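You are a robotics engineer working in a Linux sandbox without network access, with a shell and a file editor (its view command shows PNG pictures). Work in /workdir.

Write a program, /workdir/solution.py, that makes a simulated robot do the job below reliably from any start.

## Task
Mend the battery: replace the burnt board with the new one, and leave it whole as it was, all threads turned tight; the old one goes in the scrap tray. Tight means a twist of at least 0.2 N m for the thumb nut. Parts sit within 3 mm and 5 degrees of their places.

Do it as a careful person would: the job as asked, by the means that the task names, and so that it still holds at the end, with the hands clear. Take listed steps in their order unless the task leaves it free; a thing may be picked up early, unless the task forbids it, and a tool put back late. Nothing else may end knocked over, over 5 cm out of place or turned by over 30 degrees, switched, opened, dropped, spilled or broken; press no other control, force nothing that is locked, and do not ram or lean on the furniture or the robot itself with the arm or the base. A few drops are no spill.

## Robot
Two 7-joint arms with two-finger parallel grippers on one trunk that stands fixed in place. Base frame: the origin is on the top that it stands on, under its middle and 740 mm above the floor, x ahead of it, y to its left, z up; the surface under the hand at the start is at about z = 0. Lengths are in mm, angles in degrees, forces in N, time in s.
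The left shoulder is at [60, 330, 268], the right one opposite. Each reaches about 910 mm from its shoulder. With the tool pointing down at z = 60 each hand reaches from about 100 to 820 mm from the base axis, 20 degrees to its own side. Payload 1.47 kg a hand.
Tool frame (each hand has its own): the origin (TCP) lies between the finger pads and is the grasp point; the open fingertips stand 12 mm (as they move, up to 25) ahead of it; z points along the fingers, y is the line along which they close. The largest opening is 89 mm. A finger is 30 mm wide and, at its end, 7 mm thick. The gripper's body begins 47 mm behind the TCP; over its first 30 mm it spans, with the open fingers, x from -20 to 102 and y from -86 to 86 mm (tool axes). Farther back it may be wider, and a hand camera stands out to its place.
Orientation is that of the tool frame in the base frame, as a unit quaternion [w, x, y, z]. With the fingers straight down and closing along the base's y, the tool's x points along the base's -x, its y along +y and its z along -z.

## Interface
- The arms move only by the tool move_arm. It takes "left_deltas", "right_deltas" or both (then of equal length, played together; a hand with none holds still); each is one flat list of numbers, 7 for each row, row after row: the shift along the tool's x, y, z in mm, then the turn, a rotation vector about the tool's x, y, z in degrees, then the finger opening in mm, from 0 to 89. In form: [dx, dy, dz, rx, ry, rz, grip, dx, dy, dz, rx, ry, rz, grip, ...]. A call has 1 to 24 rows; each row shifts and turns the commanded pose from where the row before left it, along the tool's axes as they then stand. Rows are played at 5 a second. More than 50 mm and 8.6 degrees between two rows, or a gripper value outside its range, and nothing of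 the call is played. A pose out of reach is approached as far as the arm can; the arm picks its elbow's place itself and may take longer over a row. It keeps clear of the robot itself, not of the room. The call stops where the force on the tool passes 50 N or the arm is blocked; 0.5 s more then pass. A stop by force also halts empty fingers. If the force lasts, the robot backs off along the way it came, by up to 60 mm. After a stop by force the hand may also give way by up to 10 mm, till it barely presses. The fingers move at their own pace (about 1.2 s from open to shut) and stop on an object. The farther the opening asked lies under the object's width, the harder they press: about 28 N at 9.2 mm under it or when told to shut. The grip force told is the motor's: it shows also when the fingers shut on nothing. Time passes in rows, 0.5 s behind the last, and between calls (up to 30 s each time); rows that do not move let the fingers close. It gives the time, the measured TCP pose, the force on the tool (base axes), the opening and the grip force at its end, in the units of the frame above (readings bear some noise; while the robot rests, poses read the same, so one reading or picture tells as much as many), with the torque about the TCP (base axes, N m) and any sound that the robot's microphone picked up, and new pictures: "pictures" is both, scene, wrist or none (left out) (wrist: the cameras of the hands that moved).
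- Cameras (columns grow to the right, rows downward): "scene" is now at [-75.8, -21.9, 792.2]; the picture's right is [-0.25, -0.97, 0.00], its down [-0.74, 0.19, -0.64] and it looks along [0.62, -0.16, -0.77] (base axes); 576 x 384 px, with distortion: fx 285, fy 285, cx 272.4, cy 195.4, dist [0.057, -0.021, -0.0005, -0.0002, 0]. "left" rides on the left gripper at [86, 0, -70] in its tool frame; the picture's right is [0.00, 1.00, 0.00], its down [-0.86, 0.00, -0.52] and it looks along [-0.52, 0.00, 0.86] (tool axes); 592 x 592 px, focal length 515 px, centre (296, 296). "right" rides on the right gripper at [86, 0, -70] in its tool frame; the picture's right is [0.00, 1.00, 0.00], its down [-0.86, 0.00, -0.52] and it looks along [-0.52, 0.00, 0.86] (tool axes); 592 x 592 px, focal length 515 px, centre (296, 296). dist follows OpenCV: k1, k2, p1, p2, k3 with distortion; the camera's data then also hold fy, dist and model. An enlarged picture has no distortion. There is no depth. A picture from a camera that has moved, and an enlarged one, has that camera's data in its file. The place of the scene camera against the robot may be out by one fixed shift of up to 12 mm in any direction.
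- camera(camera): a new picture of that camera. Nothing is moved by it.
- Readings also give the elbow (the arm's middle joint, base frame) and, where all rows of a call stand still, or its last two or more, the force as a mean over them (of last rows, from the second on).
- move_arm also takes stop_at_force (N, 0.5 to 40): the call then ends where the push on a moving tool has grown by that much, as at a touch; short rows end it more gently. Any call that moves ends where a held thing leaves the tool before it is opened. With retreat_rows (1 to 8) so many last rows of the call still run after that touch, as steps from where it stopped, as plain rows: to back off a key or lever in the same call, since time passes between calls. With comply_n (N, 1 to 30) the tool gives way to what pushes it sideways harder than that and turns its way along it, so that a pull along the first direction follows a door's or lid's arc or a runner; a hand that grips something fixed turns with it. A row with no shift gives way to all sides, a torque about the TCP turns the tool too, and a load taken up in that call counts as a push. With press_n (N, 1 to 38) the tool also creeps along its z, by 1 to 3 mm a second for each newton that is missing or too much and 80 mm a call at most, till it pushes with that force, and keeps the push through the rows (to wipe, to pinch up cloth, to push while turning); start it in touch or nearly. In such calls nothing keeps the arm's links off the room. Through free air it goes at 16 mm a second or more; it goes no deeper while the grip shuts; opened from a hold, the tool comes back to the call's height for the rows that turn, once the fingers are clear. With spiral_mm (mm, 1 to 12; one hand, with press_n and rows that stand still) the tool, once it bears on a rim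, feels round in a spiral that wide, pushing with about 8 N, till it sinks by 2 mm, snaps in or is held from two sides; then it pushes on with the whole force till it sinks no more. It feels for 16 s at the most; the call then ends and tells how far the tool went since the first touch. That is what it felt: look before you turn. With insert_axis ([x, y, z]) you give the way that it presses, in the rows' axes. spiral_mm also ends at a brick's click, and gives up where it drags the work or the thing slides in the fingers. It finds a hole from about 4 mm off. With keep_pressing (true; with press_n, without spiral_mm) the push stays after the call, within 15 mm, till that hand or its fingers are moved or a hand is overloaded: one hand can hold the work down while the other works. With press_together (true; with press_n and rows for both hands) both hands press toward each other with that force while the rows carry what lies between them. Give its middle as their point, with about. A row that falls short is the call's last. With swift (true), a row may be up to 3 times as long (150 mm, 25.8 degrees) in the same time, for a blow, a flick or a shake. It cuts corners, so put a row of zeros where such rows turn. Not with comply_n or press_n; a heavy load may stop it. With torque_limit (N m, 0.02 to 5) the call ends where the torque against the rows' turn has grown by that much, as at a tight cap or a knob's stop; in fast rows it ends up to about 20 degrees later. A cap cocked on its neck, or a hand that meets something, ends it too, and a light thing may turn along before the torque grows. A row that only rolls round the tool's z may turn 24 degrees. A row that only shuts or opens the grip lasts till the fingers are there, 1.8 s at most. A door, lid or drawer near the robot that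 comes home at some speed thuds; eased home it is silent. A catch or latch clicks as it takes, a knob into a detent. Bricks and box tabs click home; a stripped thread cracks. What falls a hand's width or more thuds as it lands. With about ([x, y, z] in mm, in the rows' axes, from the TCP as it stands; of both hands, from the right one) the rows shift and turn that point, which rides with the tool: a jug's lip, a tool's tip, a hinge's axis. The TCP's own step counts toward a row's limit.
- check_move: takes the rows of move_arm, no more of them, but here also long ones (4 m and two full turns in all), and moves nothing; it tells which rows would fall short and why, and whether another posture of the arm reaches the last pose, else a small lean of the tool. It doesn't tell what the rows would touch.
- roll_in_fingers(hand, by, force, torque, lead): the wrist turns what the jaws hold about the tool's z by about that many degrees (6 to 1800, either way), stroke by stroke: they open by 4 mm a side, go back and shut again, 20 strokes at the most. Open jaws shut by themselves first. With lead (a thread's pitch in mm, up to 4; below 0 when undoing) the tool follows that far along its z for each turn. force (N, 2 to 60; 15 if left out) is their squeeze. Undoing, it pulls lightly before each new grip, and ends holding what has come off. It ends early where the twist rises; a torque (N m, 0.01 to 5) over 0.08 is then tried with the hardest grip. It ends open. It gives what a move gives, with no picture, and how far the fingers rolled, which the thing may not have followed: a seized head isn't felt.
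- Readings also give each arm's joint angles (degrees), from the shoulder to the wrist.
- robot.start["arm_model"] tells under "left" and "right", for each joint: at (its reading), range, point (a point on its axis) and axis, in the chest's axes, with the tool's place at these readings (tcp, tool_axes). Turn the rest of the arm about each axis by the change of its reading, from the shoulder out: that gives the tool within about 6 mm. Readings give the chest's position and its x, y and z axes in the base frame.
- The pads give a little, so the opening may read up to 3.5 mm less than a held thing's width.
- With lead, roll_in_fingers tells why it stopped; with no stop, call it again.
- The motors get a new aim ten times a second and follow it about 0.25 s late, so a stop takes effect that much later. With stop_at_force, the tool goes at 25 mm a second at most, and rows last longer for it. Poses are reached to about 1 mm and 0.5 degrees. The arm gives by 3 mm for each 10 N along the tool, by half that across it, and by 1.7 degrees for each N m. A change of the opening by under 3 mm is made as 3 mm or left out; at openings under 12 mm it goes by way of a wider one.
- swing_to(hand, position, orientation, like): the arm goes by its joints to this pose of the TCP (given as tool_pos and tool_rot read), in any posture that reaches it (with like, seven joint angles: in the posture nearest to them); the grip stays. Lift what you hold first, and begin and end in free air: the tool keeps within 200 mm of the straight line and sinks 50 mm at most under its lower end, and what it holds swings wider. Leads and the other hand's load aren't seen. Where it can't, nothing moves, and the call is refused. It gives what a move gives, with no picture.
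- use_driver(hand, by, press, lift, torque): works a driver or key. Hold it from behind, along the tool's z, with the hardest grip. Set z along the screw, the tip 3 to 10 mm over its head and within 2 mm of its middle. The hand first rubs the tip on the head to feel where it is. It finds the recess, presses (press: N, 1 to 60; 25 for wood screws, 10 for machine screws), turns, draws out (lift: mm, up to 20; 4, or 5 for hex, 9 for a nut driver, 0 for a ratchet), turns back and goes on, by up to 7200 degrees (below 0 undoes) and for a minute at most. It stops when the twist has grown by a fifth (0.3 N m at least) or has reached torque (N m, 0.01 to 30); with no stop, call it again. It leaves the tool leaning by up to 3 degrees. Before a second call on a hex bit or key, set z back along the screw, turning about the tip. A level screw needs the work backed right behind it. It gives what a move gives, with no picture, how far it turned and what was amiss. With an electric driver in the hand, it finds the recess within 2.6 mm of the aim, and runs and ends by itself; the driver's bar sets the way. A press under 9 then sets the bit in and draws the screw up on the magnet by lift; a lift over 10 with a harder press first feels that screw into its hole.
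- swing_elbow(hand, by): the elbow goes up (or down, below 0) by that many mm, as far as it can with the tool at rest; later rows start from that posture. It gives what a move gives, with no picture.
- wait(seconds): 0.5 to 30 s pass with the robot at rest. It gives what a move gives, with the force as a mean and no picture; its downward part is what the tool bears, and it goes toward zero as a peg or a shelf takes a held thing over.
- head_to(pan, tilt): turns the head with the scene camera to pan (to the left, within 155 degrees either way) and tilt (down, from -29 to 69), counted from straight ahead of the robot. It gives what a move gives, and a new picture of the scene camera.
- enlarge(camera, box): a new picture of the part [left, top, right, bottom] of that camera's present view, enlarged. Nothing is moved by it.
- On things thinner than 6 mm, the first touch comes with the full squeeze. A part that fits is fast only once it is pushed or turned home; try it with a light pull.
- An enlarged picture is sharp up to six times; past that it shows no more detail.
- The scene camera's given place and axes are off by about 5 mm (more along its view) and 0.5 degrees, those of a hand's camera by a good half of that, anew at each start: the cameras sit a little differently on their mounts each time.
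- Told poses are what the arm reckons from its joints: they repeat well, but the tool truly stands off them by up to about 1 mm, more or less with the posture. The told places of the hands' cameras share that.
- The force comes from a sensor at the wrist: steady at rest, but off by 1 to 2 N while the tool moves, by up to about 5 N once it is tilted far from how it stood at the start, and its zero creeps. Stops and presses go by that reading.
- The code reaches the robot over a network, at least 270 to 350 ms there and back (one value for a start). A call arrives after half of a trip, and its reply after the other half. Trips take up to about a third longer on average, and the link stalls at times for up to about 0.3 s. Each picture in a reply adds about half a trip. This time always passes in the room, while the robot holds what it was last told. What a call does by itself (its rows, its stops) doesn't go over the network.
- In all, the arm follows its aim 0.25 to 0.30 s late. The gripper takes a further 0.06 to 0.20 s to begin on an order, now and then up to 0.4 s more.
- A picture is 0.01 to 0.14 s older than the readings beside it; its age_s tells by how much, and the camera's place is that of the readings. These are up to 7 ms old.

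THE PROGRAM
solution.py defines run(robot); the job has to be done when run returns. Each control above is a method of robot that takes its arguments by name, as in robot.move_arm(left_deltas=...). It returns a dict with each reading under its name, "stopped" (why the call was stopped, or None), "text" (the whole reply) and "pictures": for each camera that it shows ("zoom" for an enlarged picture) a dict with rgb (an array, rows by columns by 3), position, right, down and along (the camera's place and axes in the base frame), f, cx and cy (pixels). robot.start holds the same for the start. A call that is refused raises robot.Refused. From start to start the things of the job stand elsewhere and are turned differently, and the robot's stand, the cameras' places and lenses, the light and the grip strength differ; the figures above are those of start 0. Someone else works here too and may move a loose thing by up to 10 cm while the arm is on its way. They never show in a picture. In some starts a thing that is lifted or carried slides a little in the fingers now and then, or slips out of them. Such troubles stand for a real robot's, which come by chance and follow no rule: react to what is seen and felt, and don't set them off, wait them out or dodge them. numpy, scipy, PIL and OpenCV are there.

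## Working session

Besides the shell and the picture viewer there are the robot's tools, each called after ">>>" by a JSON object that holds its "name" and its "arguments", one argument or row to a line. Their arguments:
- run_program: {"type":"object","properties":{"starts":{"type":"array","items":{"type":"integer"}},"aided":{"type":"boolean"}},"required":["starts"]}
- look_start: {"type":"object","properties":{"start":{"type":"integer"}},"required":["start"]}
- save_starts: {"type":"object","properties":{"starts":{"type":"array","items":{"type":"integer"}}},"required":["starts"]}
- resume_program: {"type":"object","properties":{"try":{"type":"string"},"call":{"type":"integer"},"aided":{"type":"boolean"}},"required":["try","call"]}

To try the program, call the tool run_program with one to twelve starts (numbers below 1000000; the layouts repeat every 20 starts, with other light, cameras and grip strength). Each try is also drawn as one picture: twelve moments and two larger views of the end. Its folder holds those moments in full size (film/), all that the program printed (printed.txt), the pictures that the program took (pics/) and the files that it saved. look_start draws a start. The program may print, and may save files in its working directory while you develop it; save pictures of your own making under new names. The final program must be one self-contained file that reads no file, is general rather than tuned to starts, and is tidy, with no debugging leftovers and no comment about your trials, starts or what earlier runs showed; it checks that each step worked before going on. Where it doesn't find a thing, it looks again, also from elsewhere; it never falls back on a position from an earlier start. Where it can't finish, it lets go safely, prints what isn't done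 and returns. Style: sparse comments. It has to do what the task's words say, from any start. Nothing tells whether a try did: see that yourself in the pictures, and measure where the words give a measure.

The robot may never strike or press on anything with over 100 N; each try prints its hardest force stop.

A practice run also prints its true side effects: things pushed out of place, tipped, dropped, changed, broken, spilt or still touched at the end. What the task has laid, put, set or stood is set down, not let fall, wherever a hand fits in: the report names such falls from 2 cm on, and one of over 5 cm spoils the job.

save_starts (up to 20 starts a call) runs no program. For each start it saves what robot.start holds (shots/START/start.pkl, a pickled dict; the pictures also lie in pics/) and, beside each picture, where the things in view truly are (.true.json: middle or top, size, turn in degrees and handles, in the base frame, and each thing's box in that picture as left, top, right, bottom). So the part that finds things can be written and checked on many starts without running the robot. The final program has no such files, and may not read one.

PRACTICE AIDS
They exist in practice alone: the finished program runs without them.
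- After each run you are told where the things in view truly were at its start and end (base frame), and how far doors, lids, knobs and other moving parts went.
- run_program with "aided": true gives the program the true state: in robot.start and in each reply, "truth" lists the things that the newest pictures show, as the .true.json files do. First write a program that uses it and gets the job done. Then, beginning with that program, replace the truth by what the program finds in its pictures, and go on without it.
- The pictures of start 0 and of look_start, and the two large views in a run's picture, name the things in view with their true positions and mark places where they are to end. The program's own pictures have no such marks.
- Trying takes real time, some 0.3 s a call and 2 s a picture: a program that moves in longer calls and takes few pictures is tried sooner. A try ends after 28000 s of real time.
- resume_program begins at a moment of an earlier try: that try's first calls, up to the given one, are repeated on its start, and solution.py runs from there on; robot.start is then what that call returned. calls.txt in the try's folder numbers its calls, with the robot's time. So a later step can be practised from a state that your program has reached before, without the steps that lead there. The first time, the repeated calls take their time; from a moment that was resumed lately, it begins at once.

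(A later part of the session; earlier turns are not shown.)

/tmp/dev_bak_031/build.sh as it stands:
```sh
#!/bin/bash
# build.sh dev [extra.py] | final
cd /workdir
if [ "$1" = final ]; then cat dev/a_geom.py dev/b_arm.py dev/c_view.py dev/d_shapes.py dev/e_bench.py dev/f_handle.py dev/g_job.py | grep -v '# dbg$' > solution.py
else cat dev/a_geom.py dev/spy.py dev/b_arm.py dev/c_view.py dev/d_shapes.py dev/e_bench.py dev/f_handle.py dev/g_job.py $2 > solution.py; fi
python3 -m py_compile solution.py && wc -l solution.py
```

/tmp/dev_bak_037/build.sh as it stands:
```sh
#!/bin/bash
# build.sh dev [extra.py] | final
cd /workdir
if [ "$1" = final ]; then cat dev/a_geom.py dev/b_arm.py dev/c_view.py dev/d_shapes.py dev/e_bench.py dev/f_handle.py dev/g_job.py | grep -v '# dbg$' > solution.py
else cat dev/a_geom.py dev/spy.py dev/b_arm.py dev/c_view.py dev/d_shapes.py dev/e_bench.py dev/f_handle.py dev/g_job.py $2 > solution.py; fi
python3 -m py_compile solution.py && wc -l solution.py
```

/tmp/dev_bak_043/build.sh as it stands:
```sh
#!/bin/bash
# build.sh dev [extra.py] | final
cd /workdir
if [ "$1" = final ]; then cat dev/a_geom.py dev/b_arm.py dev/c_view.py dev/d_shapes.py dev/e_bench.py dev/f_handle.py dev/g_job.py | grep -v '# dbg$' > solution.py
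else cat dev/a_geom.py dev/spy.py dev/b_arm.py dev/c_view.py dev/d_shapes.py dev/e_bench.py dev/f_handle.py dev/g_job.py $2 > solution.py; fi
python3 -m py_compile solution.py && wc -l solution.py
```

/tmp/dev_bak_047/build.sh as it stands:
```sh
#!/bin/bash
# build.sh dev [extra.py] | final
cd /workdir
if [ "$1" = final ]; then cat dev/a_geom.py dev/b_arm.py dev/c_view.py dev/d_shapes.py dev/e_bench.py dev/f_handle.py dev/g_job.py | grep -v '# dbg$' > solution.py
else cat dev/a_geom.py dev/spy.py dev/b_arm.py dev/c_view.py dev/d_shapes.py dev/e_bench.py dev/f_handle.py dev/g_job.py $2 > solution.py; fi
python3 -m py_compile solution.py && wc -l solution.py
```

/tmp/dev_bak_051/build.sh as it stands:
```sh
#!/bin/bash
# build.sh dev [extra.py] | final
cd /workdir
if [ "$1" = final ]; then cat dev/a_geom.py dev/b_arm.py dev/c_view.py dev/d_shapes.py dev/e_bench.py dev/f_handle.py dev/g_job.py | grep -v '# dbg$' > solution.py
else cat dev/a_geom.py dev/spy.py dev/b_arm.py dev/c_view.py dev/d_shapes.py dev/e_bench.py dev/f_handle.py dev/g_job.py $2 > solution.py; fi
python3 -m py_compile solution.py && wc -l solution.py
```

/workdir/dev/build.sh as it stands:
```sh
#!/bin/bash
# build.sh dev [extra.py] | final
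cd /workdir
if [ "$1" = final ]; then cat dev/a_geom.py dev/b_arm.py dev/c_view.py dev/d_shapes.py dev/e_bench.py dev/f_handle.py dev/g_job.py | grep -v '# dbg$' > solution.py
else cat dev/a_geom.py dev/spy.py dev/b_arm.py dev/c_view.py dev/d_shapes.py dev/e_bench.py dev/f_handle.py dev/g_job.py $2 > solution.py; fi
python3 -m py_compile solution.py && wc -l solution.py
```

```bash
cd /workdir && for r in 063_start444 064_start457; do echo == $r; grep -v "sight " runs/$r/log.txt | grep -v "check [LR] ok" | grep -E "way|seen|put|check|MISS|BUMP|Troub|stopped| T " | cut -c1-210 | head -40; done
```

```text
== 063_start444
   way new board right 8.1 grip -90/45 (260.4 -19.5 50.0|-90.0 0.0) rolls -58 -132 stretch 347 430 z 150
#4 check R right hand would fall short: row 5, 6, 7, 8, 9, 10, 11, 12, 13, 14, 15, 16, 17, 18, 19, 20 (row 5: the arm would meet the other arm; short by 95.0 mm and 10.0 degrees; no clear posture reaches the la
#5 check R right hand would fall short: row 8, 9, 10, 11, 12, 13, 14, 15, 16 (row 8: the arm would meet the other arm; short by 124.0 mm and 5.0 degrees; no clear posture reaches the last pose from here; it doe
#6 check R right hand would fall short: row 6, 7, 8, 9, 10, 11, 12, 13, 14, 15, 16, 17, 18, 19, 20 (row 6: the arm would meet the other arm; short by 81.0 mm and 5.0 degrees; no clear posture reaches the last p
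#7 check R right hand would fall short: row 6, 7, 8, 9, 10, 11, 12, 13, 14, 15, 16, 17, 18, 19, 20 (row 6: the arm would meet the other arm; short by 113.0 mm and 8.0 degrees; no clear posture reaches the last 
   way new board right 8.3 grip 90/-25 (260.4 -19.5 50.0|-90.0 0.0) rolls 141 50 stretch 386 370 z 145
#8 check R right hand would fall short: row 5, 6, 7, 8, 9, 10, 11, 12, 13, 14, 15, 16, 17, 18, 19, 20 (row 5: the arm would meet the other arm; short by 97.0 mm and 10.0 degrees; no clear posture reaches the la
#9 check R right hand would fall short: row 8, 9, 10, 11, 12, 13, 14, 15, 16 (row 8: the arm would meet the other arm; short by 115.0 mm and 13.0 degrees; no clear posture reaches the last pose from here; it do
#10 check R right hand would fall short: row 6, 7, 8, 9, 10, 11, 12, 13, 14, 15, 16, 17, 18, 19, 20 (row 6: the arm would meet the other arm; short by 103.0 mm and 23.0 degrees; no clear posture reaches the las
#11 check R right hand would fall short: row 6, 7, 8, 9, 10, 11, 12, 13, 14, 15, 16, 17, 18, 19, 20 (row 6: the arm would meet the other arm; short by 111.0 mm and 16.0 degrees; no clear posture reaches the las
   way new board right 8.8 grip -90/35 (260.4 -19.5 50.0|-90.0 0.0) rolls -47 -132 stretch 362 400 z 140
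#12 check R right hand would fall short: row 5, 6, 7, 8, 9, 10, 11, 12, 13, 14, 15, 16, 17, 18, 19, 20 (row 5: the arm would meet the other arm; short by 95.0 mm and 10.0 degrees; no clear posture reaches the l
#13 check R right hand would fall short: row 8, 9, 10, 11, 12, 13, 14, 15, 16 (row 8: the arm would meet the other arm; short by 111.0 mm and 4.0 degrees; no clear posture reaches the last pose from here)
#14 check R right hand would fall short: row 6, 7, 8, 9, 10, 11, 12, 13, 14, 15, 16, 17, 18, 19, 20 (row 6: the arm would meet the other arm; short by 90.0 mm and 4.0 degrees; no clear posture reaches the last 
#15 check R right hand would fall short: row 5, 6, 7, 8, 9, 10, 11, 12, 13, 14, 15, 16, 17, 18, 19, 20 (row 5: the arm would meet the other arm; short by 6.0 mm and 1.0 degrees; no clear posture reaches the las
   way new board right 8.8 grip 0/25 (260.4 -19.5 50.0|-90.0 0.0) rolls -126 151 stretch 534 400 z 210
#16 check R right hand would fall short: row 5, 6, 7, 8, 9, 10, 11, 12, 13, 14, 15, 16, 17, 18, 19, 20, 21, 22, 23 (row 5: the arm would meet the other arm; short by 89.0 mm and 19.0 degrees; no clear posture r
#17 check R right hand would fall short: row 8, 9, 10, 11, 12, 13, 14, 15, 16, 17, 18, 19, 20, 21, 22, 23 (row 8: the arm would meet the other arm; short by 61.0 mm and 7.0 degrees; no clear posture reaches the
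#18 check R right hand would fall short: row 5, 6, 7, 8, 9, 10, 11, 12, 13, 14, 15, 16, 17, 18, 19, 20, 21, 22, 23 (row 5: the arm would meet the other arm; short by 45.0 mm and 12.0 degrees; no clear posture r
#19 check R right hand would fall short: row 5, 6, 7, 8, 9, 10, 11, 12, 13, 14, 15, 16, 17, 18, 19, 20, 21, 22, 23 (row 5: the arm would meet the other arm; short by 30.0 mm and 7.0 degrees; no clear posture re
   way new board right 8.9 grip 0/35 (260.4 -19.5 50.0|-90.0 0.0) rolls -127 151 stretch 562 439 z 210
#20 check R right hand would fall short: row 5, 6, 7, 8, 9, 10, 11, 12, 13, 14, 15, 16, 17, 18, 19, 20, 21, 22, 23 (row 5: the arm would meet the other arm; short by 84.0 mm and 19.0 degrees; no clear posture r
#21 check R right hand would fall short: row 8, 9, 10, 11, 12, 13, 14, 15, 16, 17, 18, 19, 20, 21, 22, 23 (row 8: the arm would meet the other arm; short by 52.0 mm and 6.0 degrees; no clear posture reaches the
#22 check R right hand would fall short: row 5, 6, 7, 8, 9, 10, 11, 12, 13, 14, 15, 16, 17, 18, 19, 20, 21, 22, 23 (row 5: the arm would meet the other arm; short by 56.0 mm and 15.0 degrees; no clear posture r
#23 check R right hand would fall short: row 5, 6, 7, 8, 9, 10, 11, 12, 13, 14, 15, 16, 17, 18, 19, 20, 21, 22, 23 (row 5: the arm would meet the other arm; short by 31.0 mm and 8.0 degrees; no clear posture re
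   way new board right 9.0 grip 90/-15 (260.4 -19.5 50.0|-90.0 0.0) rolls 146 52 stretch 416 341 z 149
#24 check R right hand would fall short: row 5, 6, 7, 8, 9, 10, 11, 12, 13, 14, 15, 16, 17, 18, 19, 20 (row 5: the arm would meet the other arm; short by 98.0 mm and 9.0 degrees; no clear posture reaches the la
#25 check R right hand would fall short: row 8, 9, 10, 11, 12, 13, 14, 15, 16, 17, 18, 19, 20 (row 8: the arm would meet the other arm; short by 137.0 mm and 14.0 degrees; no clear posture reaches the last pose
#26 check R right hand would fall short: row 5, 6, 7, 8, 9, 10, 11, 12, 13, 14, 15, 16, 17, 18, 19, 20 (row 5: the arm would meet the other arm; short by 11.0 mm and 1.0 degrees; no clear posture reaches the la
#27 check R right hand would fall short: row 5, 6, 7, 8, 9, 10, 11, 12, 13, 14, 15, 16, 17, 18, 19, 20 (row 5: the arm would meet the other arm; short by 3.0 mm and 0.0 degrees; no clear posture reaches the las
   way new board right 9.2 grip 180/-15 (260.4 -19.5 50.0|-90.0 0.0) rolls 56 -30 stretch 507 360 z 149
#28 check R right hand would fall short: row 5, 6, 7, 8, 9, 10, 11, 12, 13, 14, 15, 16, 17, 18, 19, 20 (row 5: the arm would meet the other arm; short by 106.0 mm and 3.0 degrees; no clear posture reaches the l
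#29 check R right hand would fall short: row 8, 9, 10, 11, 12, 13, 14, 15, 16, 17, 18, 19, 20 (row 8: the arm would meet the other arm; short by 121.0 mm and 3.0 degrees; no clear posture reaches the last pose 
#30 check R right hand would fall short: row 5, 6, 7, 8, 9, 10, 11, 12, 13, 14, 15, 16, 17, 18, 19, 20 (row 5: the arm would meet the other arm; short by 34.0 mm and 2.0 degrees; no clear posture reaches the la
#31 check R right hand would fall short: row 6, 7, 8, 9, 10, 11, 12, 13, 14, 15, 16, 17, 18, 19, 20 (row 6: the arm would meet the other arm; short by 110.0 mm and 3.0 degrees; no clear posture reaches the last
   way new board right 9.7 grip 0/15 (260.4 -19.5 50.0|-90.0 0.0) rolls -124 150 stretch 507 360 z 149
#32 check R right hand would fall short: row 5, 6, 7, 8, 9, 10, 11, 12, 13, 14, 15, 16, 17, 18, 19, 20, 21, 22, 23 (row 5: the arm would meet the other arm; short by 94.0 mm and 20.0 degrees; no clear posture r
#33 check R right hand would fall short: row 8, 9, 10, 11, 12, 13, 14, 15, 16, 17, 18, 19, 20, 21, 22, 23 (row 8: the arm would meet the other arm; short by 121.0 mm and 13.0 degrees; no clear posture reaches t
#34 check R right hand would fall short: row 5, 6, 7, 8, 9, 10, 11, 12, 13, 14, 15, 16, 17, 18, 19, 20, 21, 22, 23 (row 5: the arm would meet the other arm; short by 8.0 mm and 2.0 degrees; no clear posture rea
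#35 check R right hand would fall short: row 5, 6, 7, 8, 9, 10, 11, 12, 13, 14, 15, 16, 17, 18, 19, 20, 21, 22, 23 (row 5: the arm would meet the other arm; short by 27.0 mm and 6.0 degrees; no clear posture re
== 064_start457
   way thumb nut left 9.6 grip -30/57 (120.0 80.0 0.0|0.0 0.0) rolls -122 -58 stretch 226 228 z 210
#5 check L left hand would fall short: row 3, 4, 5, 6, 7, 8, 9 (row 3: the arm would meet the robot's body; short by 17.0 mm and 10.0 degrees; another posture of the arm reaches the last pose)
#6 check L left hand would fall short: row 3, 4, 5, 6, 7, 8, 9 (row 3: the arm would meet the robot's body; short by 20.0 mm and 12.0 degrees; another posture of the arm reaches the last pose)
#7 check L left hand would fall short: row 6, 7 (row 6: the arm would meet the robot's body; short by 37.0 mm and 0.0 degrees; another posture of the arm reaches the last pose)
#8 check L left hand would fall short: row 3, 4, 6, 7 (row 3: the arm would meet the robot's body; short by 8.0 mm and 5.0 degrees; another posture of the arm reaches the last pose)
   way thumb nut left 9.7 grip -180/57 (120.0 80.0 0.0|0.0 0.0) rolls 125 -58 stretch 256 228 z 92
#9 check L left hand would fall short: row 11, 12, 13, 14 (row 11: the arm would meet the robot's body; short by 47.0 mm and 0.0 degrees; another posture of the arm reaches the last pose)
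#10 check L left hand would fall short: row 11, 12, 13, 14 (row 11: the arm would meet the robot's body; short by 47.0 mm and 0.0 degrees; another posture of the arm reaches the last pose)
#11 check L left hand would fall short: row 11, 12, 13, 14 (row 11: the arm would meet the robot's body; short by 48.0 mm and 0.0 degrees; another posture of the arm reaches the last pose)
#12 check L left hand would fall short: row 10, 11, 12, 13 (row 10: the arm would meet the robot's body; short by 48.0 mm and 0.0 degrees; another posture of the arm reaches the last pose)
   way thumb nut left 9.8 grip -30/57 (120.0 60.0 0.0|0.0 0.0) rolls -122 -60 stretch 226 244 z None
   way thumb nut left 9.9 grip -180/57 (120.0 60.0 0.0|0.0 0.0) rolls 125 -60 stretch 256 244 z 150
#13 check L left hand would fall short: row 11, 12, 13 (row 11: the arm would meet the robot's body; short by 47.0 mm and 0.0 degrees; another posture of the arm reaches the last pose)
#14 check L left hand would fall short: row 11, 12, 13 (row 11: the arm would meet the robot's body; short by 47.0 mm and 0.0 degrees; another posture of the arm reaches the last pose)
#15 check L left hand would fall short: row 11, 12, 13 (row 11: the arm would meet the robot's body; short by 48.0 mm and 0.0 degrees; another posture of the arm reaches the last pose)
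#16 check L left hand would fall short: row 10, 11, 12 (row 10: the arm would meet the robot's body; short by 48.0 mm and 0.0 degrees; another posture of the arm reaches the last pose)
   way thumb nut left 10.5 grip 0/57 (120.0 80.0 0.0|0.0 0.0) rolls -132 -58 stretch 320 228 z 92
#17 check L left hand would fall short: row 3, 4, 5, 6, 7, 8, 9 (row 3: the arm would meet the robot's body; short by 52.0 mm and 22.0 degrees; another posture of the arm reaches the last pose)
#18 check L left hand would fall short: row 3, 4, 5, 6, 7, 8, 9 (row 3: the arm would meet the robot's body; short by 56.0 mm and 24.0 degrees; another posture of the arm reaches the last pose)
#19 check L left hand would fall short: row 3, 4, 5, 6, 7, 8, 9 (row 3: the arm would meet the robot's body; short by 26.0 mm and 13.0 degrees; another posture of the arm reaches the last pose)
#20 check L left hand would fall short: row 3, 4, 5, 6, 7, 8, 9 (row 3: the arm would meet the robot's body; short by 34.0 mm and 18.0 degrees; another posture of the arm reaches the last pose)
   way thumb nut left 10.6 grip 0/57 (120.0 60.0 0.0|0.0 0.0) rolls -132 -60 stretch 320 244 z 92
#21 check L left hand would fall short: row 3, 4, 5, 6, 7, 8, 9 (row 3: the arm would meet the robot's body; short by 52.0 mm and 22.0 degrees; another posture of the arm reaches the last pose)
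#22 check L left hand would fall short: row 3, 4, 5, 6, 7, 8, 9 (row 3: the arm would meet the robot's body; short by 56.0 mm and 24.0 degrees; another posture of the arm reaches the last pose)
#23 check L left hand would fall short: row 3, 4, 5, 6, 7, 8, 9 (row 3: the arm would meet the robot's body; short by 26.0 mm and 13.0 degrees; another posture of the arm reaches the last pose)
#24 check L left hand would fall short: row 3, 4, 5, 6, 7, 8, 9 (row 3: the arm would meet the robot's body; short by 34.0 mm and 18.0 degrees; another posture of the arm reaches the last pose)
   way thumb nut left 11.3 grip -150/57 (120.0 80.0 0.0|0.0 0.0) rolls 119 -58 stretch 157 228 z 92
#25 check L left hand would fall short: row 11, 12 (row 11: the arm would meet the robot's body; short by 22.0 mm and 0.0 degrees; another posture of the arm reaches the last pose)
#26 check L left hand would fall short: row 11, 12 (row 11: the arm would meet the robot's body; short by 22.0 mm and 0.0 degrees; another posture of the arm reaches the last pose)
#27 check L left hand would fall short: row 10, 11 (row 10: the arm would meet the robot's body; short by 22.0 mm and 0.0 degrees; another posture of the arm reaches the last pose)
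#28 check L left hand would fall short: row 10, 11 (row 10: the arm would meet the robot's body; short by 22.0 mm and 0.0 degrees; another posture of the arm reaches the last pose)
   way thumb nut left 11.4 grip 150/57 (120.0 80.0 0.0|0.0 0.0) rolls 136 -58 stretch 345 228 z 150
#29 check L left hand would fall short: row 10, 11, 12, 13, 14 (row 10: the arm would meet the robot's body; short by 25.0 mm and 0.0 degrees; another posture of the arm reaches the last pose)
#30 check L left hand would fall short: row 10, 11, 12, 13, 14 (row 10: the arm would meet the robot's body; short by 25.0 mm and 0.0 degrees; another posture of the arm reaches the last pose)
#31 check L left hand would fall short: row 10, 11, 12, 13, 14 (row 10: the arm would meet the robot's body; short by 26.0 mm and 0.0 degrees; another posture of the arm reaches the last pose)
#32 check L left hand would fall short: row 10, 11, 12, 13, 14 (row 10: the arm would meet the robot's body; short by 26.0 mm and 0.0 degrees; another posture of the arm reaches the last pose)
   way thumb nut left 11.5 grip -150/57 (120.0 60.0 0.0|0.0 0.0) rolls 119 -60 stretch 157 244 z 92
#33 check L left hand would fall short: row 11, 12 (row 11: the arm would meet the robot's body; short by 22.0 mm and 0.0 degrees; another posture of the arm reaches the last pose)
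#34 check L left hand would fall short: row 11, 12 (row 11: the arm would meet the robot's body; short by 22.0 mm and 0.0 degrees; another posture of the arm reaches the last pose)
#35 check L left hand would fall short: row 10, 11 (row 10: the arm would meet the robot's body; short by 22.0 mm and 0.0 degrees; another posture of the arm reaches the last pose)
```

```bash
cd /workdir; dev/build.sh dev
```

```text
1846 solution.py
```

>>> {"name": "run_program", "arguments": {
  "starts": [460,461,463,464,465,466,468,469,470,472,473,477],
  "aided": true
}}

```text
start 460: the program ran to its end; ended at 768 s after 363 calls; force stops 0; side effects: none; picture: runs/065_start460/film.png
truly, at the start (base frame, mm): new board middle [386.0, -210.0, 8.0], turned 16.0 degrees; service hatch middle [570.0, -40.0, 79.0], turned 0.0 degrees; thumb nut middle [500.0, -40.0, 79.0], turned 0.0 degrees; thumb nut middle [640.0, -40.0, 79.0], turned 0.0 degrees; scrap top [873.0, -109.0, 4.0], turned 27.0 degrees; scooter pack middle [540.0, -40.0, 44.0], turned 0.0 degrees; leaflet middle [661.0, 206.0, 133.0], turned -16.0 degrees
truly, at the end (base frame, mm): service hatch middle [570.0, -39.0, 78.0], turned 0.0 degrees; thumb nut middle [500.0, -40.0, 79.0], turned 18.0 degrees; thumb nut middle [640.0, -40.0, 79.0], turned 21.0 degrees; burnt board middle [872.0, -108.0, 12.0], turned 27.0 degrees; scrap top [873.0, -109.0, 4.0], turned 27.0 degrees; scooter pack middle [540.0, -40.0, 44.0], turned 0.0 degrees; leaflet middle [661.0, 206.0, 133.0], turned -16.0 degrees; scrap tray middle [873.0, -109.0, 15.0], turned 27.0 degrees
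The new board is in, the pack is closed with both nuts tight, and the burnt board is in the tray.

start 461: the program ran to its end; ended at 816 s after 384 calls; force stops 0; side effects: none; picture: runs/065_start461/film.png
truly, at the start (base frame, mm): new board middle [249.0, 224.0, 8.0], turned -23.0 degrees; service hatch middle [160.0, -20.0, 79.0], turned -90.0 degrees; thumb nut middle [160.0, 50.0, 79.0], turned -90.0 degrees; thumb nut middle [160.0, -90.0, 79.0], turned -90.0 degrees; scrap top [226.0, -312.0, 4.0], turned -69.0 degrees; leaflet middle [458.0, 0.0, 133.0], turned -83.0 degrees; scrap tray middle [226.0, -312.0, 15.0], turned -69.0 degrees; scooter pack middle [160.0, 10.0, 44.0], turned -90.0 degrees
truly, at the end (base frame, mm): service hatch middle [160.0, -20.0, 78.0], turned -90.0 degrees; thumb nut middle [160.0, 49.0, 79.0], turned -74.0 degrees; thumb nut middle [160.0, -91.0, 79.0], turned -87.0 degrees; burnt board middle [227.0, -316.0, 12.0], turned -69.0 degrees; scrap top [226.0, -312.0, 4.0], turned -69.0 degrees; scooter pack middle [160.0, 9.0, 44.0], turned -90.0 degrees; leaflet middle [458.0, 0.0, 133.0], turned -83.0 degrees; scrap tray middle [226.0, -312.0, 15.0], turned -69.0 degrees
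The new board is in, the pack is closed with both nuts tight, and the burnt board is in the tray.

start 463: the program ran to its end; ended at 850 s after 435 calls; force stops 0; side effects: none; picture: runs/065_start463/film.png
truly, at the start (base frame, mm): new board middle [197.0, 228.0, 8.0], turned 42.0 degrees; service hatch middle [260.0, -70.0, 79.0], turned -90.0 degrees; thumb nut middle [260.0, 0.0, 79.0], turned -90.0 degrees; thumb nut middle [260.0, -140.0, 79.0], turned -90.0 degrees; scrap top [223.0, -388.0, 4.0], turned -104.0 degrees; scooter pack middle [260.0, -40.0, 44.0], turned -90.0 degrees; scrap tray middle [223.0, -388.0, 15.0], turned -104.0 degrees; leaflet middle [554.0, -131.0, 133.0], turned -102.0 degrees
truly, at the end (base frame, mm): service hatch middle [260.0, -69.0, 78.0], turned -90.0 degrees; thumb nut middle [259.0, 0.0, 79.0], turned -59.0 degrees; thumb nut middle [259.0, -140.0, 79.0], turned -74.0 degrees; burnt board middle [223.0, -388.0, 12.0], turned -104.0 degrees; scrap top [223.0, -388.0, 4.0], turned -104.0 degrees; scooter pack middle [259.0, -40.0, 44.0], turned -90.0 degrees; leaflet middle [554.0, -131.0, 133.0], turned -102.0 degrees; scrap tray middle [223.0, -388.0, 15.0], turned -104.0 degrees
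The new board is in, the pack is closed with both nuts tight, and the burnt board is in the tray.

start 464: the program ran to its end; ended at 839 s after 407 calls; force stops 0; side effects: none; picture: runs/065_start464/film.png
truly, at the start (base frame, mm): new board middle [43.0, 207.0, 8.0], turned -151.0 degrees; service hatch middle [260.0, -20.0, 79.0], turned -90.0 degrees; thumb nut middle [260.0, 50.0, 79.0], turned -90.0 degrees; thumb nut middle [260.0, -90.0, 79.0], turned -90.0 degrees; scrap top [268.0, -262.0, 4.0], turned -79.0 degrees; scrap tray middle [268.0, -262.0, 15.0], turned -79.0 degrees; leaflet middle [565.0, -12.0, 133.0], turned -78.0 degrees; scooter pack middle [260.0, 10.0, 44.0], turned -90.0 degrees
truly, at the end (base frame, mm): new board middle [259.0, -20.0, 58.0], turned -90.0 degrees; service hatch middle [260.0, -19.0, 78.0], turned -90.0 degrees; thumb nut middle [260.0, 51.0, 79.0], turned 94.0 degrees; thumb nut middle [260.0, -89.0, 79.0], turned -161.0 degrees; burnt board middle [268.0, -258.0, 12.0], turned -79.0 degrees; scrap top [268.0, -262.0, 4.0], turned -79.0 degrees; scooter pack middle [260.0, 11.0, 44.0], turned -90.0 degrees; leaflet middle [565.0, -12.0, 133.0], turned -78.0 degrees; scrap tray middle [268.0, -262.0, 15.0], turned -79.0 degrees
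The new board is in, the pack is closed with both nuts tight, and the burnt board is in the tray.

start 465: the program ran to its end; ended at 721 s after 353 calls; force stops 0; side effects: none; picture: runs/065_start465/film.png
truly, at the start (base frame, mm): new board middle [282.0, -103.0, 8.0], turned 54.0 degrees; service hatch middle [570.0, -40.0, 79.0], turned 0.0 degrees; thumb nut middle [500.0, -40.0, 79.0], turned 0.0 degrees; thumb nut middle [640.0, -40.0, 79.0], turned 0.0 degrees; scrap top [875.0, -126.0, 4.0], turned -29.0 degrees; scooter pack middle [540.0, -40.0, 44.0], turned 0.0 degrees; leaflet middle [679.0, 201.0, 133.0], turned 17.0 degrees
truly, at the end (base frame, mm): new board middle [570.0, -40.0, 58.0], turned 0.0 degrees; service hatch middle [570.0, -39.0, 78.0], turned 0.0 degrees; thumb nut middle [500.0, -40.0, 79.0], turned 15.0 degrees; thumb nut middle [640.0, -39.0, 79.0], turned 26.0 degrees; burnt board middle [863.0, -118.0, 12.0], turned -9.0 degrees; scrap top [875.0, -126.0, 4.0], turned -29.0 degrees; scooter pack middle [540.0, -40.0, 44.0], turned 0.0 degrees; leaflet middle [679.0, 201.0, 133.0], turned 17.0 degrees; scrap tray middle [875.0, -126.0, 15.0], turned -29.0 degrees
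The new board is in, the pack is closed with both nuts tight, and the burnt board is in the tray.

start 466: the program ran to its end; ended at 895 s after 488 calls; force stops 0; side effects: none; picture: runs/065_start466/film.png
truly, at the start (base frame, mm): new board middle [835.0, 110.0, 8.0], turned 108.0 degrees; service hatch middle [530.0, 40.0, 79.0], turned -180.0 degrees; thumb nut middle [600.0, 40.0, 79.0], turned -180.0 degrees; thumb nut middle [460.0, 40.0, 79.0], turned -180.0 degrees; scrap top [250.0, 99.0, 4.0], turned -146.0 degrees; leaflet middle [604.0, -224.0, 133.0], turned -160.0 degrees; scooter pack middle [560.0, 40.0, 44.0], turned -180.0 degrees; scrap tray middle [250.0, 99.0, 15.0], turned -146.0 degrees
truly, at the end (base frame, mm): service hatch middle [530.0, 40.0, 78.0], turned -180.0 degrees; thumb nut middle [599.0, 40.0, 79.0], turned -157.0 degrees; thumb nut middle [459.0, 40.0, 79.0], turned -78.0 degrees; burnt board middle [248.0, 98.0, 12.0], turned 34.0 degrees; scrap top [250.0, 99.0, 4.0], turned -146.0 degrees; scooter pack middle [559.0, 40.0, 44.0], turned -180.0 degrees; leaflet middle [604.0, -224.0, 133.0], turned -160.0 degrees; scrap tray middle [250.0, 99.0, 15.0], turned -146.0 degrees
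The new board is in, the pack is closed with both nuts tight, and the burnt board is in the tray.

start 468: the program ran to its end; ended at 840 s after 391 calls; force stops 0; side effects: none; picture: runs/065_start468/film.png
truly, at the start (base frame, mm): new board middle [276.0, 194.0, 8.0], turned -26.0 degrees; service hatch middle [260.0, -70.0, 79.0], turned -90.0 degrees; thumb nut middle [260.0, 0.0, 79.0], turned -90.0 degrees; thumb nut middle [260.0, -140.0, 79.0], turned -90.0 degrees; scrap top [252.0, -303.0, 4.0], turned -108.0 degrees; scooter pack middle [260.0, -40.0, 44.0], turned -90.0 degrees; leaflet middle [518.0, -229.0, 133.0], turned -79.0 degrees; scrap tray middle [252.0, -303.0, 15.0], turned -108.0 degrees
truly, at the end (base frame, mm): service hatch middle [261.0, -71.0, 78.0], turned -90.0 degrees; thumb nut middle [261.0, -1.0, 79.0], turned -70.0 degrees; thumb nut middle [261.0, -141.0, 79.0], turned -70.0 degrees; burnt board middle [252.0, -306.0, 12.0], turned -109.0 degrees; scrap top [252.0, -303.0, 4.0], turned -108.0 degrees; scooter pack middle [261.0, -41.0, 44.0], turned -90.0 degrees; scrap tray middle [252.0, -303.0, 15.0], turned -108.0 degrees; leaflet middle [518.0, -229.0, 133.0], turned -79.0 degrees
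The new board is in, the pack is closed with both nuts tight, and the burnt board is in the tray.

start 469: the program ran to its end; ended at 1271 s after 634 calls; force stops 0; side effects: none; picture: runs/065_start469/film.png
truly, at the start (base frame, mm): new board middle [242.0, -164.0, 8.0], turned -152.0 degrees; service hatch middle [570.0, -40.0, 79.0], turned 0.0 degrees; thumb nut middle [500.0, -40.0, 79.0], turned 0.0 degrees; thumb nut middle [640.0, -40.0, 79.0], turned 0.0 degrees; scrap top [806.0, -163.0, 4.0], turned 32.0 degrees; scooter pack middle [540.0, -40.0, 44.0], turned 0.0 degrees
truly, at the end (base frame, mm): service hatch middle [571.0, -40.0, 78.0], turned 0.0 degrees; thumb nut middle [641.0, -39.0, 79.0], turned 2.0 degrees; thumb nut middle [501.0, -39.0, 79.0], turned 97.0 degrees; burnt board middle [807.0, -162.0, 12.0], turned 32.0 degrees; scrap top [806.0, -163.0, 4.0], turned 32.0 degrees; scooter pack middle [541.0, -39.0, 44.0], turned 0.0 degrees; leaflet middle [742.0, 205.0, 133.0], turned 1.0 degrees; scrap tray middle [806.0, -163.0, 15.0], turned 32.0 degrees
The new board is in, the pack is closed with both nuts tight, and the burnt board is in the tray.

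start 470: the program ran to its end; ended at 738 s after 353 calls; force stops 0; side effects: none; picture: runs/065_start470/film.png
truly, at the start (base frame, mm): new board middle [271.0, -40.0, 8.0], turned -142.0 degrees; service hatch middle [570.0, -40.0, 79.0], turned 0.0 degrees; thumb nut middle [500.0, -40.0, 79.0], turned 0.0 degrees; thumb nut middle [640.0, -40.0, 79.0], turned 0.0 degrees; scrap top [872.0, -102.0, 4.0], turned -4.0 degrees; scooter pack middle [540.0, -40.0, 44.0], turned 0.0 degrees; leaflet middle [563.0, 204.0, 133.0], turned 14.0 degrees
truly, at the end (base frame, mm): new board middle [570.0, -40.0, 58.0], turned 0.0 degrees; service hatch middle [570.0, -40.0, 78.0], turned 0.0 degrees; thumb nut middle [500.0, -40.0, 79.0], turned 37.0 degrees; thumb nut middle [640.0, -40.0, 79.0], turned 25.0 degrees; burnt board middle [871.0, -105.0, 12.0], turned -4.0 degrees; scrap top [872.0, -102.0, 4.0], turned -4.0 degrees; scooter pack middle [540.0, -40.0, 44.0], turned 0.0 degrees; leaflet middle [563.0, 204.0, 133.0], turned 14.0 degrees; scrap tray middle [872.0, -102.0, 15.0], turned -4.0 degrees
The new board is in, the pack is closed with both nuts tight, and the burnt board is in the tray.

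start 472: the program ran to its end; ended at 831 s after 392 calls; force stops 0; side effects: none; picture: runs/065_start472/film.png
truly, at the start (base frame, mm): new board middle [49.0, 136.0, 8.0], turned -108.0 degrees; service hatch middle [260.0, -70.0, 79.0], turned -90.0 degrees; thumb nut middle [260.0, 0.0, 79.0], turned -90.0 degrees; thumb nut middle [260.0, -140.0, 79.0], turned -90.0 degrees; leaflet middle [532.0, -201.0, 133.0], turned -85.0 degrees; scooter pack middle [260.0, -40.0, 44.0], turned -90.0 degrees
truly, at the end (base frame, mm): new board middle [261.0, -69.0, 58.0], turned -90.0 degrees; service hatch middle [261.0, -69.0, 78.0], turned -90.0 degrees; thumb nut middle [261.0, 1.0, 79.0], turned -67.0 degrees; thumb nut middle [261.0, -139.0, 79.0], turned -80.0 degrees; burnt board middle [203.0, -314.0, 12.0], turned -110.0 degrees; scrap top [204.0, -313.0, 4.0], turned -110.0 degrees; scooter pack middle [261.0, -39.0, 44.0], turned -90.0 degrees; leaflet middle [532.0, -201.0, 133.0], turned -85.0 degrees; scrap tray middle [204.0, -313.0, 15.0], turned -110.0 degrees
The new board is in, the pack is closed with both nuts tight, and the burnt board is in the tray.

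start 473: the program ran to its end; ended at 856 s after 395 calls; force stops 0; side effects: none; picture: runs/065_start473/film.png
truly, at the start (base frame, mm): new board middle [241.0, 285.0, 8.0], turned -114.0 degrees; service hatch middle [260.0, 30.0, 79.0], turned -90.0 degrees; thumb nut middle [260.0, 100.0, 79.0], turned -90.0 degrees; thumb nut middle [260.0, -40.0, 79.0], turned -90.0 degrees; scrap top [272.0, -278.0, 4.0], turned -69.0 degrees; leaflet middle [512.0, -76.0, 133.0], turned -81.0 degrees; scrap tray middle [272.0, -278.0, 15.0], turned -69.0 degrees; scooter pack middle [260.0, 60.0, 44.0], turned -90.0 degrees
truly, at the end (base frame, mm): service hatch middle [260.0, 30.0, 78.0], turned -90.0 degrees; thumb nut middle [260.0, 100.0, 79.0], turned -101.0 degrees; thumb nut middle [260.0, -40.0, 79.0], turned -70.0 degrees; burnt board middle [272.0, -277.0, 12.0], turned -69.0 degrees; scrap top [272.0, -278.0, 4.0], turned -69.0 degrees; scooter pack middle [260.0, 60.0, 44.0], turned -90.0 degrees; leaflet middle [512.0, -76.0, 133.0], turned -81.0 degrees; scrap tray middle [272.0, -278.0, 15.0], turned -69.0 degrees
The new board is in, the pack is closed with both nuts tight, and the burnt board is in the tray.

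start 477: the program ran to its end; ended at 978 s after 504 calls; force stops 0; side effects: none; picture: runs/065_start477/film.png
truly, at the start (base frame, mm): new board middle [204.0, 217.0, 8.0], turned 25.0 degrees; service hatch middle [260.0, -170.0, 79.0], turned -90.0 degrees; thumb nut middle [260.0, -100.0, 79.0], turned -90.0 degrees; thumb nut middle [260.0, -240.0, 79.0], turned -90.0 degrees; leaflet middle [453.0, -125.0, 133.0], turned -96.0 degrees; scooter pack middle [260.0, -140.0, 44.0], turned -90.0 degrees
truly, at the end (base frame, mm): service hatch middle [260.0, -170.0, 78.0], turned -90.0 degrees; thumb nut middle [261.0, -99.0, 79.0], turned 175.0 degrees; thumb nut middle [261.0, -239.0, 79.0], turned -67.0 degrees; burnt board middle [171.0, -477.0, 12.0], turned 76.0 degrees; scrap top [170.0, -478.0, 4.0], turned -104.0 degrees; scooter pack middle [261.0, -139.0, 44.0], turned -90.0 degrees; leaflet middle [453.0, -125.0, 133.0], turned -96.0 degrees; scrap tray middle [170.0, -478.0, 15.0], turned -104.0 degrees
The new board is in, the pack is closed with both nuts tight, and the burnt board is in the tray.
```

```bash
cd /workdir; grep -v "sight " runs/065_start469/log.txt | grep -E "^==|seen thumb|MISSING|thud|spot thumb|way thumb.*z [0-9]|thumbn" | awk '/thumbn/{match($0,/\(thumbn[^)]*\)( \(thumbn[^)]*\))?/); t=substr($0,RSTART,RLENGTH); next} {if (t) print "      T",t; t=""; print}' | cut -c1-150 | head -90
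```

```text
== find the things
== measure the pack
== take off a thumb nut
      T (thumbn,[539,-160,8],149,0)
   seen thumb nut 0.90 (540.4 -159.8 0.1|-0.0 0.0) 0
== take off a thumb nut
      T (thumbn,[619,-160,8],162,0)
   seen thumb nut 0.90 (619.9 -159.7 0.0|-0.0 0.0) 0
== take off the hatch
== put the burnt board in the scrap tray
== fit the new board
== fit the hatch
== screw a thumb nut on tight
   way thumb nut right 0.0 grip -90/0 (501.8 -39.4 78.0|0.1 0.0) rolls 110 123 stretch 434 461 z 162
   seen thumb nut 0.90 (540.5 -159.7 0.1|-0.0 0.0) 0
   way thumb nut right 0.0 grip -90/0 (501.8 -39.4 78.0|0.1 0.0) rolls 110 123 stretch 434 461 z 162
      T (thumbn,[540,-160,63],148,1)
#221 move_ R  t453 n24 g13.2 p[527.4,-112.7,160.6] yaw5.0 tilt0.4 q[18,12,7,112,-2,54,21] F[0.4,0.0,0.0] Mz0.02 gap13.2/0 heard: thud / stopped in row
      T (thumbn,[612,-132,13],65,92) (thumbn,[628,-165,8],137,0)
   MISSING thumb nut
      T (thumbn,[614,-116,13],80,90)
   seen thumb nut -1.08 (501.6 -39.4 79.4|0.1 0.0) 0
   seen thumb nut 0.70 (617.7 -115.9 -0.1|168.4 0.0) 2
   seen thumb nut 0.70 (617.7 -115.9 -0.1|168.4 0.0) 2
   seen thumb nut 0.70 (617.7 -115.9 -0.1|168.4 0.0) 2
   seen thumb nut 0.72 (616.5 -115.6 2.2|171.2 2.5) 2
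   seen thumb nut 0.72 (616.5 -115.6 2.2|171.2 2.5) 2
   way thumb nut right 14.2 grip 90/0 (500.0 -220.0 0.0|0.1 0.0) rolls 118 -75 stretch 520 382 z 97
   seen thumb nut 0.65 (618.0 -116.5 4.5|169.0 13.8) 2
   way thumb nut right 14.2 grip 90/0 (500.0 -220.0 0.0|0.1 0.0) rolls 115 -75 stretch 477 382 z 97
   way thumb nut right 13.1 grip -90/10 (500.0 -220.0 0.0|0.1 0.0) rolls -71 110 stretch 461 395 z 98
   seen thumb nut 0.91 (617.4 -116.3 -0.0|170.0 0.0) 2
   way thumb nut right 13.1 grip -90/10 (500.0 -220.0 0.0|0.1 0.0) rolls -64 110 stretch 494 395 z 150
   way thumb nut right 15.3 grip 90/0 (500.0 -220.0 0.0|0.1 0.0) rolls 120 -75 stretch 515 382 z 97
   seen thumb nut 0.78 (617.1 -116.4 0.0|169.9 0.0) 2
   way thumb nut right 15.3 grip 90/0 (500.0 -220.0 0.0|0.1 0.0) rolls 120 -75 stretch 515 382 z 97
      T (thumbn,[601,-165,13],-172,90) (thumbn,[629,-165,8],138,0)
   MISSING thumb nut
   seen thumb nut 0.89 (602.5 -162.0 0.0|-80.4 0.0) 2
   way thumb nut right 12.2 grip 90/40 (500.0 -220.0 0.0|0.1 0.0) rolls 15 -99 stretch 359 372 z 86
   seen thumb nut 0.78 (630.1 -165.1 0.0|4.4 0.0) 0
   way thumb nut right 0.0 grip -90/0 (501.8 -39.4 78.0|0.1 0.0) rolls 106 123 stretch 518 461 z 158
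   seen thumb nut 0.84 (602.0 -163.0 -0.2|-83.0 0.0) 2
   way thumb nut right 15.1 grip 180/10 (500.0 -220.0 0.0|90.1 0.0) rolls -85 109 stretch 485 391 z 98
   seen thumb nut 0.84 (629.9 -164.1 0.0|48.5 0.0) 0
   way thumb nut right 0.0 grip -60/0 (501.8 -39.4 78.0|0.1 0.0) rolls 76 93 stretch 518 461 z 158
   seen thumb nut 0.86 (602.1 -163.1 -0.2|-83.0 0.0) 2
   way thumb nut right 16.2 grip 90/40 (500.0 -220.0 0.0|0.1 0.0) rolls 20 -99 stretch 359 372 z 86
   seen thumb nut 0.78 (632.1 -164.7 0.0|22.0 0.0) 1
   way thumb nut right 2.2 grip 30/57 (500.0 -220.0 0.0|-89.9 0.0) rolls -53 89 stretch 374 364 z 92
   seen thumb nut 0.80 (631.1 -164.9 0.0|48.5 0.0) 0
   way thumb nut right 0.4 grip -120/0 (501.8 -39.4 78.0|30.1 0.0) rolls 136 123 stretch 518 461 z 158
   seen thumb nut 0.85 (601.9 -162.8 -0.2|-81.3 0.0) 2
   way thumb nut right 20.1 grip 90/40 (500.0 -220.0 0.0|0.1 0.0) rolls 17 -99 stretch 358 372 z 86
   seen thumb nut 0.78 (632.0 -164.9 0.0|0.0 0.0) 1
   way thumb nut right 2.2 grip 60/57 (500.0 -220.0 0.0|-89.9 0.0) rolls -86 89 stretch 411 364 z 92
   seen thumb nut 0.53 (631.5 -162.8 0.0|17.6 0.0) 1
   MISSING thumb nut
   seen thumb nut 0.73 (630.1 -164.2 0.0|17.6 0.0) 0
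   seen thumb nut 0.78 (602.8 -162.4 -0.0|-80.5 0.0) 2
   way thumb nut right 14.9 grip 0/0 (500.0 -220.0 0.0|0.1 0.0) rolls 97 14 stretch 492 380 z 97
   seen thumb nut 0.82 (602.2 -162.6 -0.2|-82.3 0.0) 2
   way thumb nut right 14.9 grip 0/0 (500.0 -220.0 0.0|0.1 0.0) rolls 99 14 stretch 491 380 z 97
      T (thumbn,[629,-165,8],138,0)
   MISSING thumb nut
   seen thumb nut 0.72 (603.2 -162.3 -0.0|-76.7 0.0) 2
   seen thumb nut 0.88 (630.3 -164.3 0.0|48.5 0.0) 0
   way thumb nut right 1.4 grip 0/0 (501.8 -39.4 78.0|0.1 0.0) rolls 16 33 stretch 518 461 z 158
   seen thumb nut 0.61 (601.6 -163.1 -0.0|-79.5 0.0) 2
   way thumb nut right 17.6 grip 90/0 (500.0 -220.0 0.0|0.1 0.0) rolls 6 -77 stretch 483 378 z 97
   seen thumb nut 0.29 (630.4 -165.9 0.0|-86.9 0.0) 2
   MISSING thumb nut
   seen thumb nut 0.13 (633.2 -164.0 -0.0|-11.9 0.0) 2
   seen thumb nut 0.57 (602.8 -162.3 0.0|-77.1 0.0) 2
   seen thumb nut 0.91 (604.3 -161.9 -0.0|-80.8 0.0) 2
   way thumb nut right 18.2 grip 0/20 (500.0 -220.0 0.0|0.1 0.0) rolls 106 19 stretch 514 295 z 96
   seen thumb nut 0.76 (603.1 -162.5 0.0|-81.8 0.0) 2
   way thumb nut right 18.2 grip 0/20 (500.0 -220.0 0.0|0.1 0.0) rolls 107 19 stretch 514 295 z 96
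      T (thumbn,[633,-174,8],137,0)
   MISSING thumb nut
   seen thumb nut 1.00 (635.6 -172.7 0.0|30.9 0.0) 0
   way thumb nut right 9.0 grip -30/0 (540.0 -180.0 0.0|0.1 0.0) rolls 45 47 stretch 526 432 z 96
   seen thumb nut 0.30 (634.8 -174.1 0.0|48.5 0.0) 0
   MISSING thumb nut
   seen thumb nut 0.37 (636.5 -174.5 -0.0|-53.9 0.0) 2
   seen thumb nut 1.00 (635.4 -172.8 0.0|30.9 0.0) 0
   way thumb nut right 9.6 grip -60/10 (540.0 -180.0 0.0|0.1 0.0) rolls 79 81 stretch 512 420 z 97
   seen thumb nut 0.35 (635.3 -173.4 0.0|35.3 0.0) 0
   MISSING thumb nut
   seen thumb nut 0.45 (636.0 -172.4 0.0|26.4 0.0) 0
```

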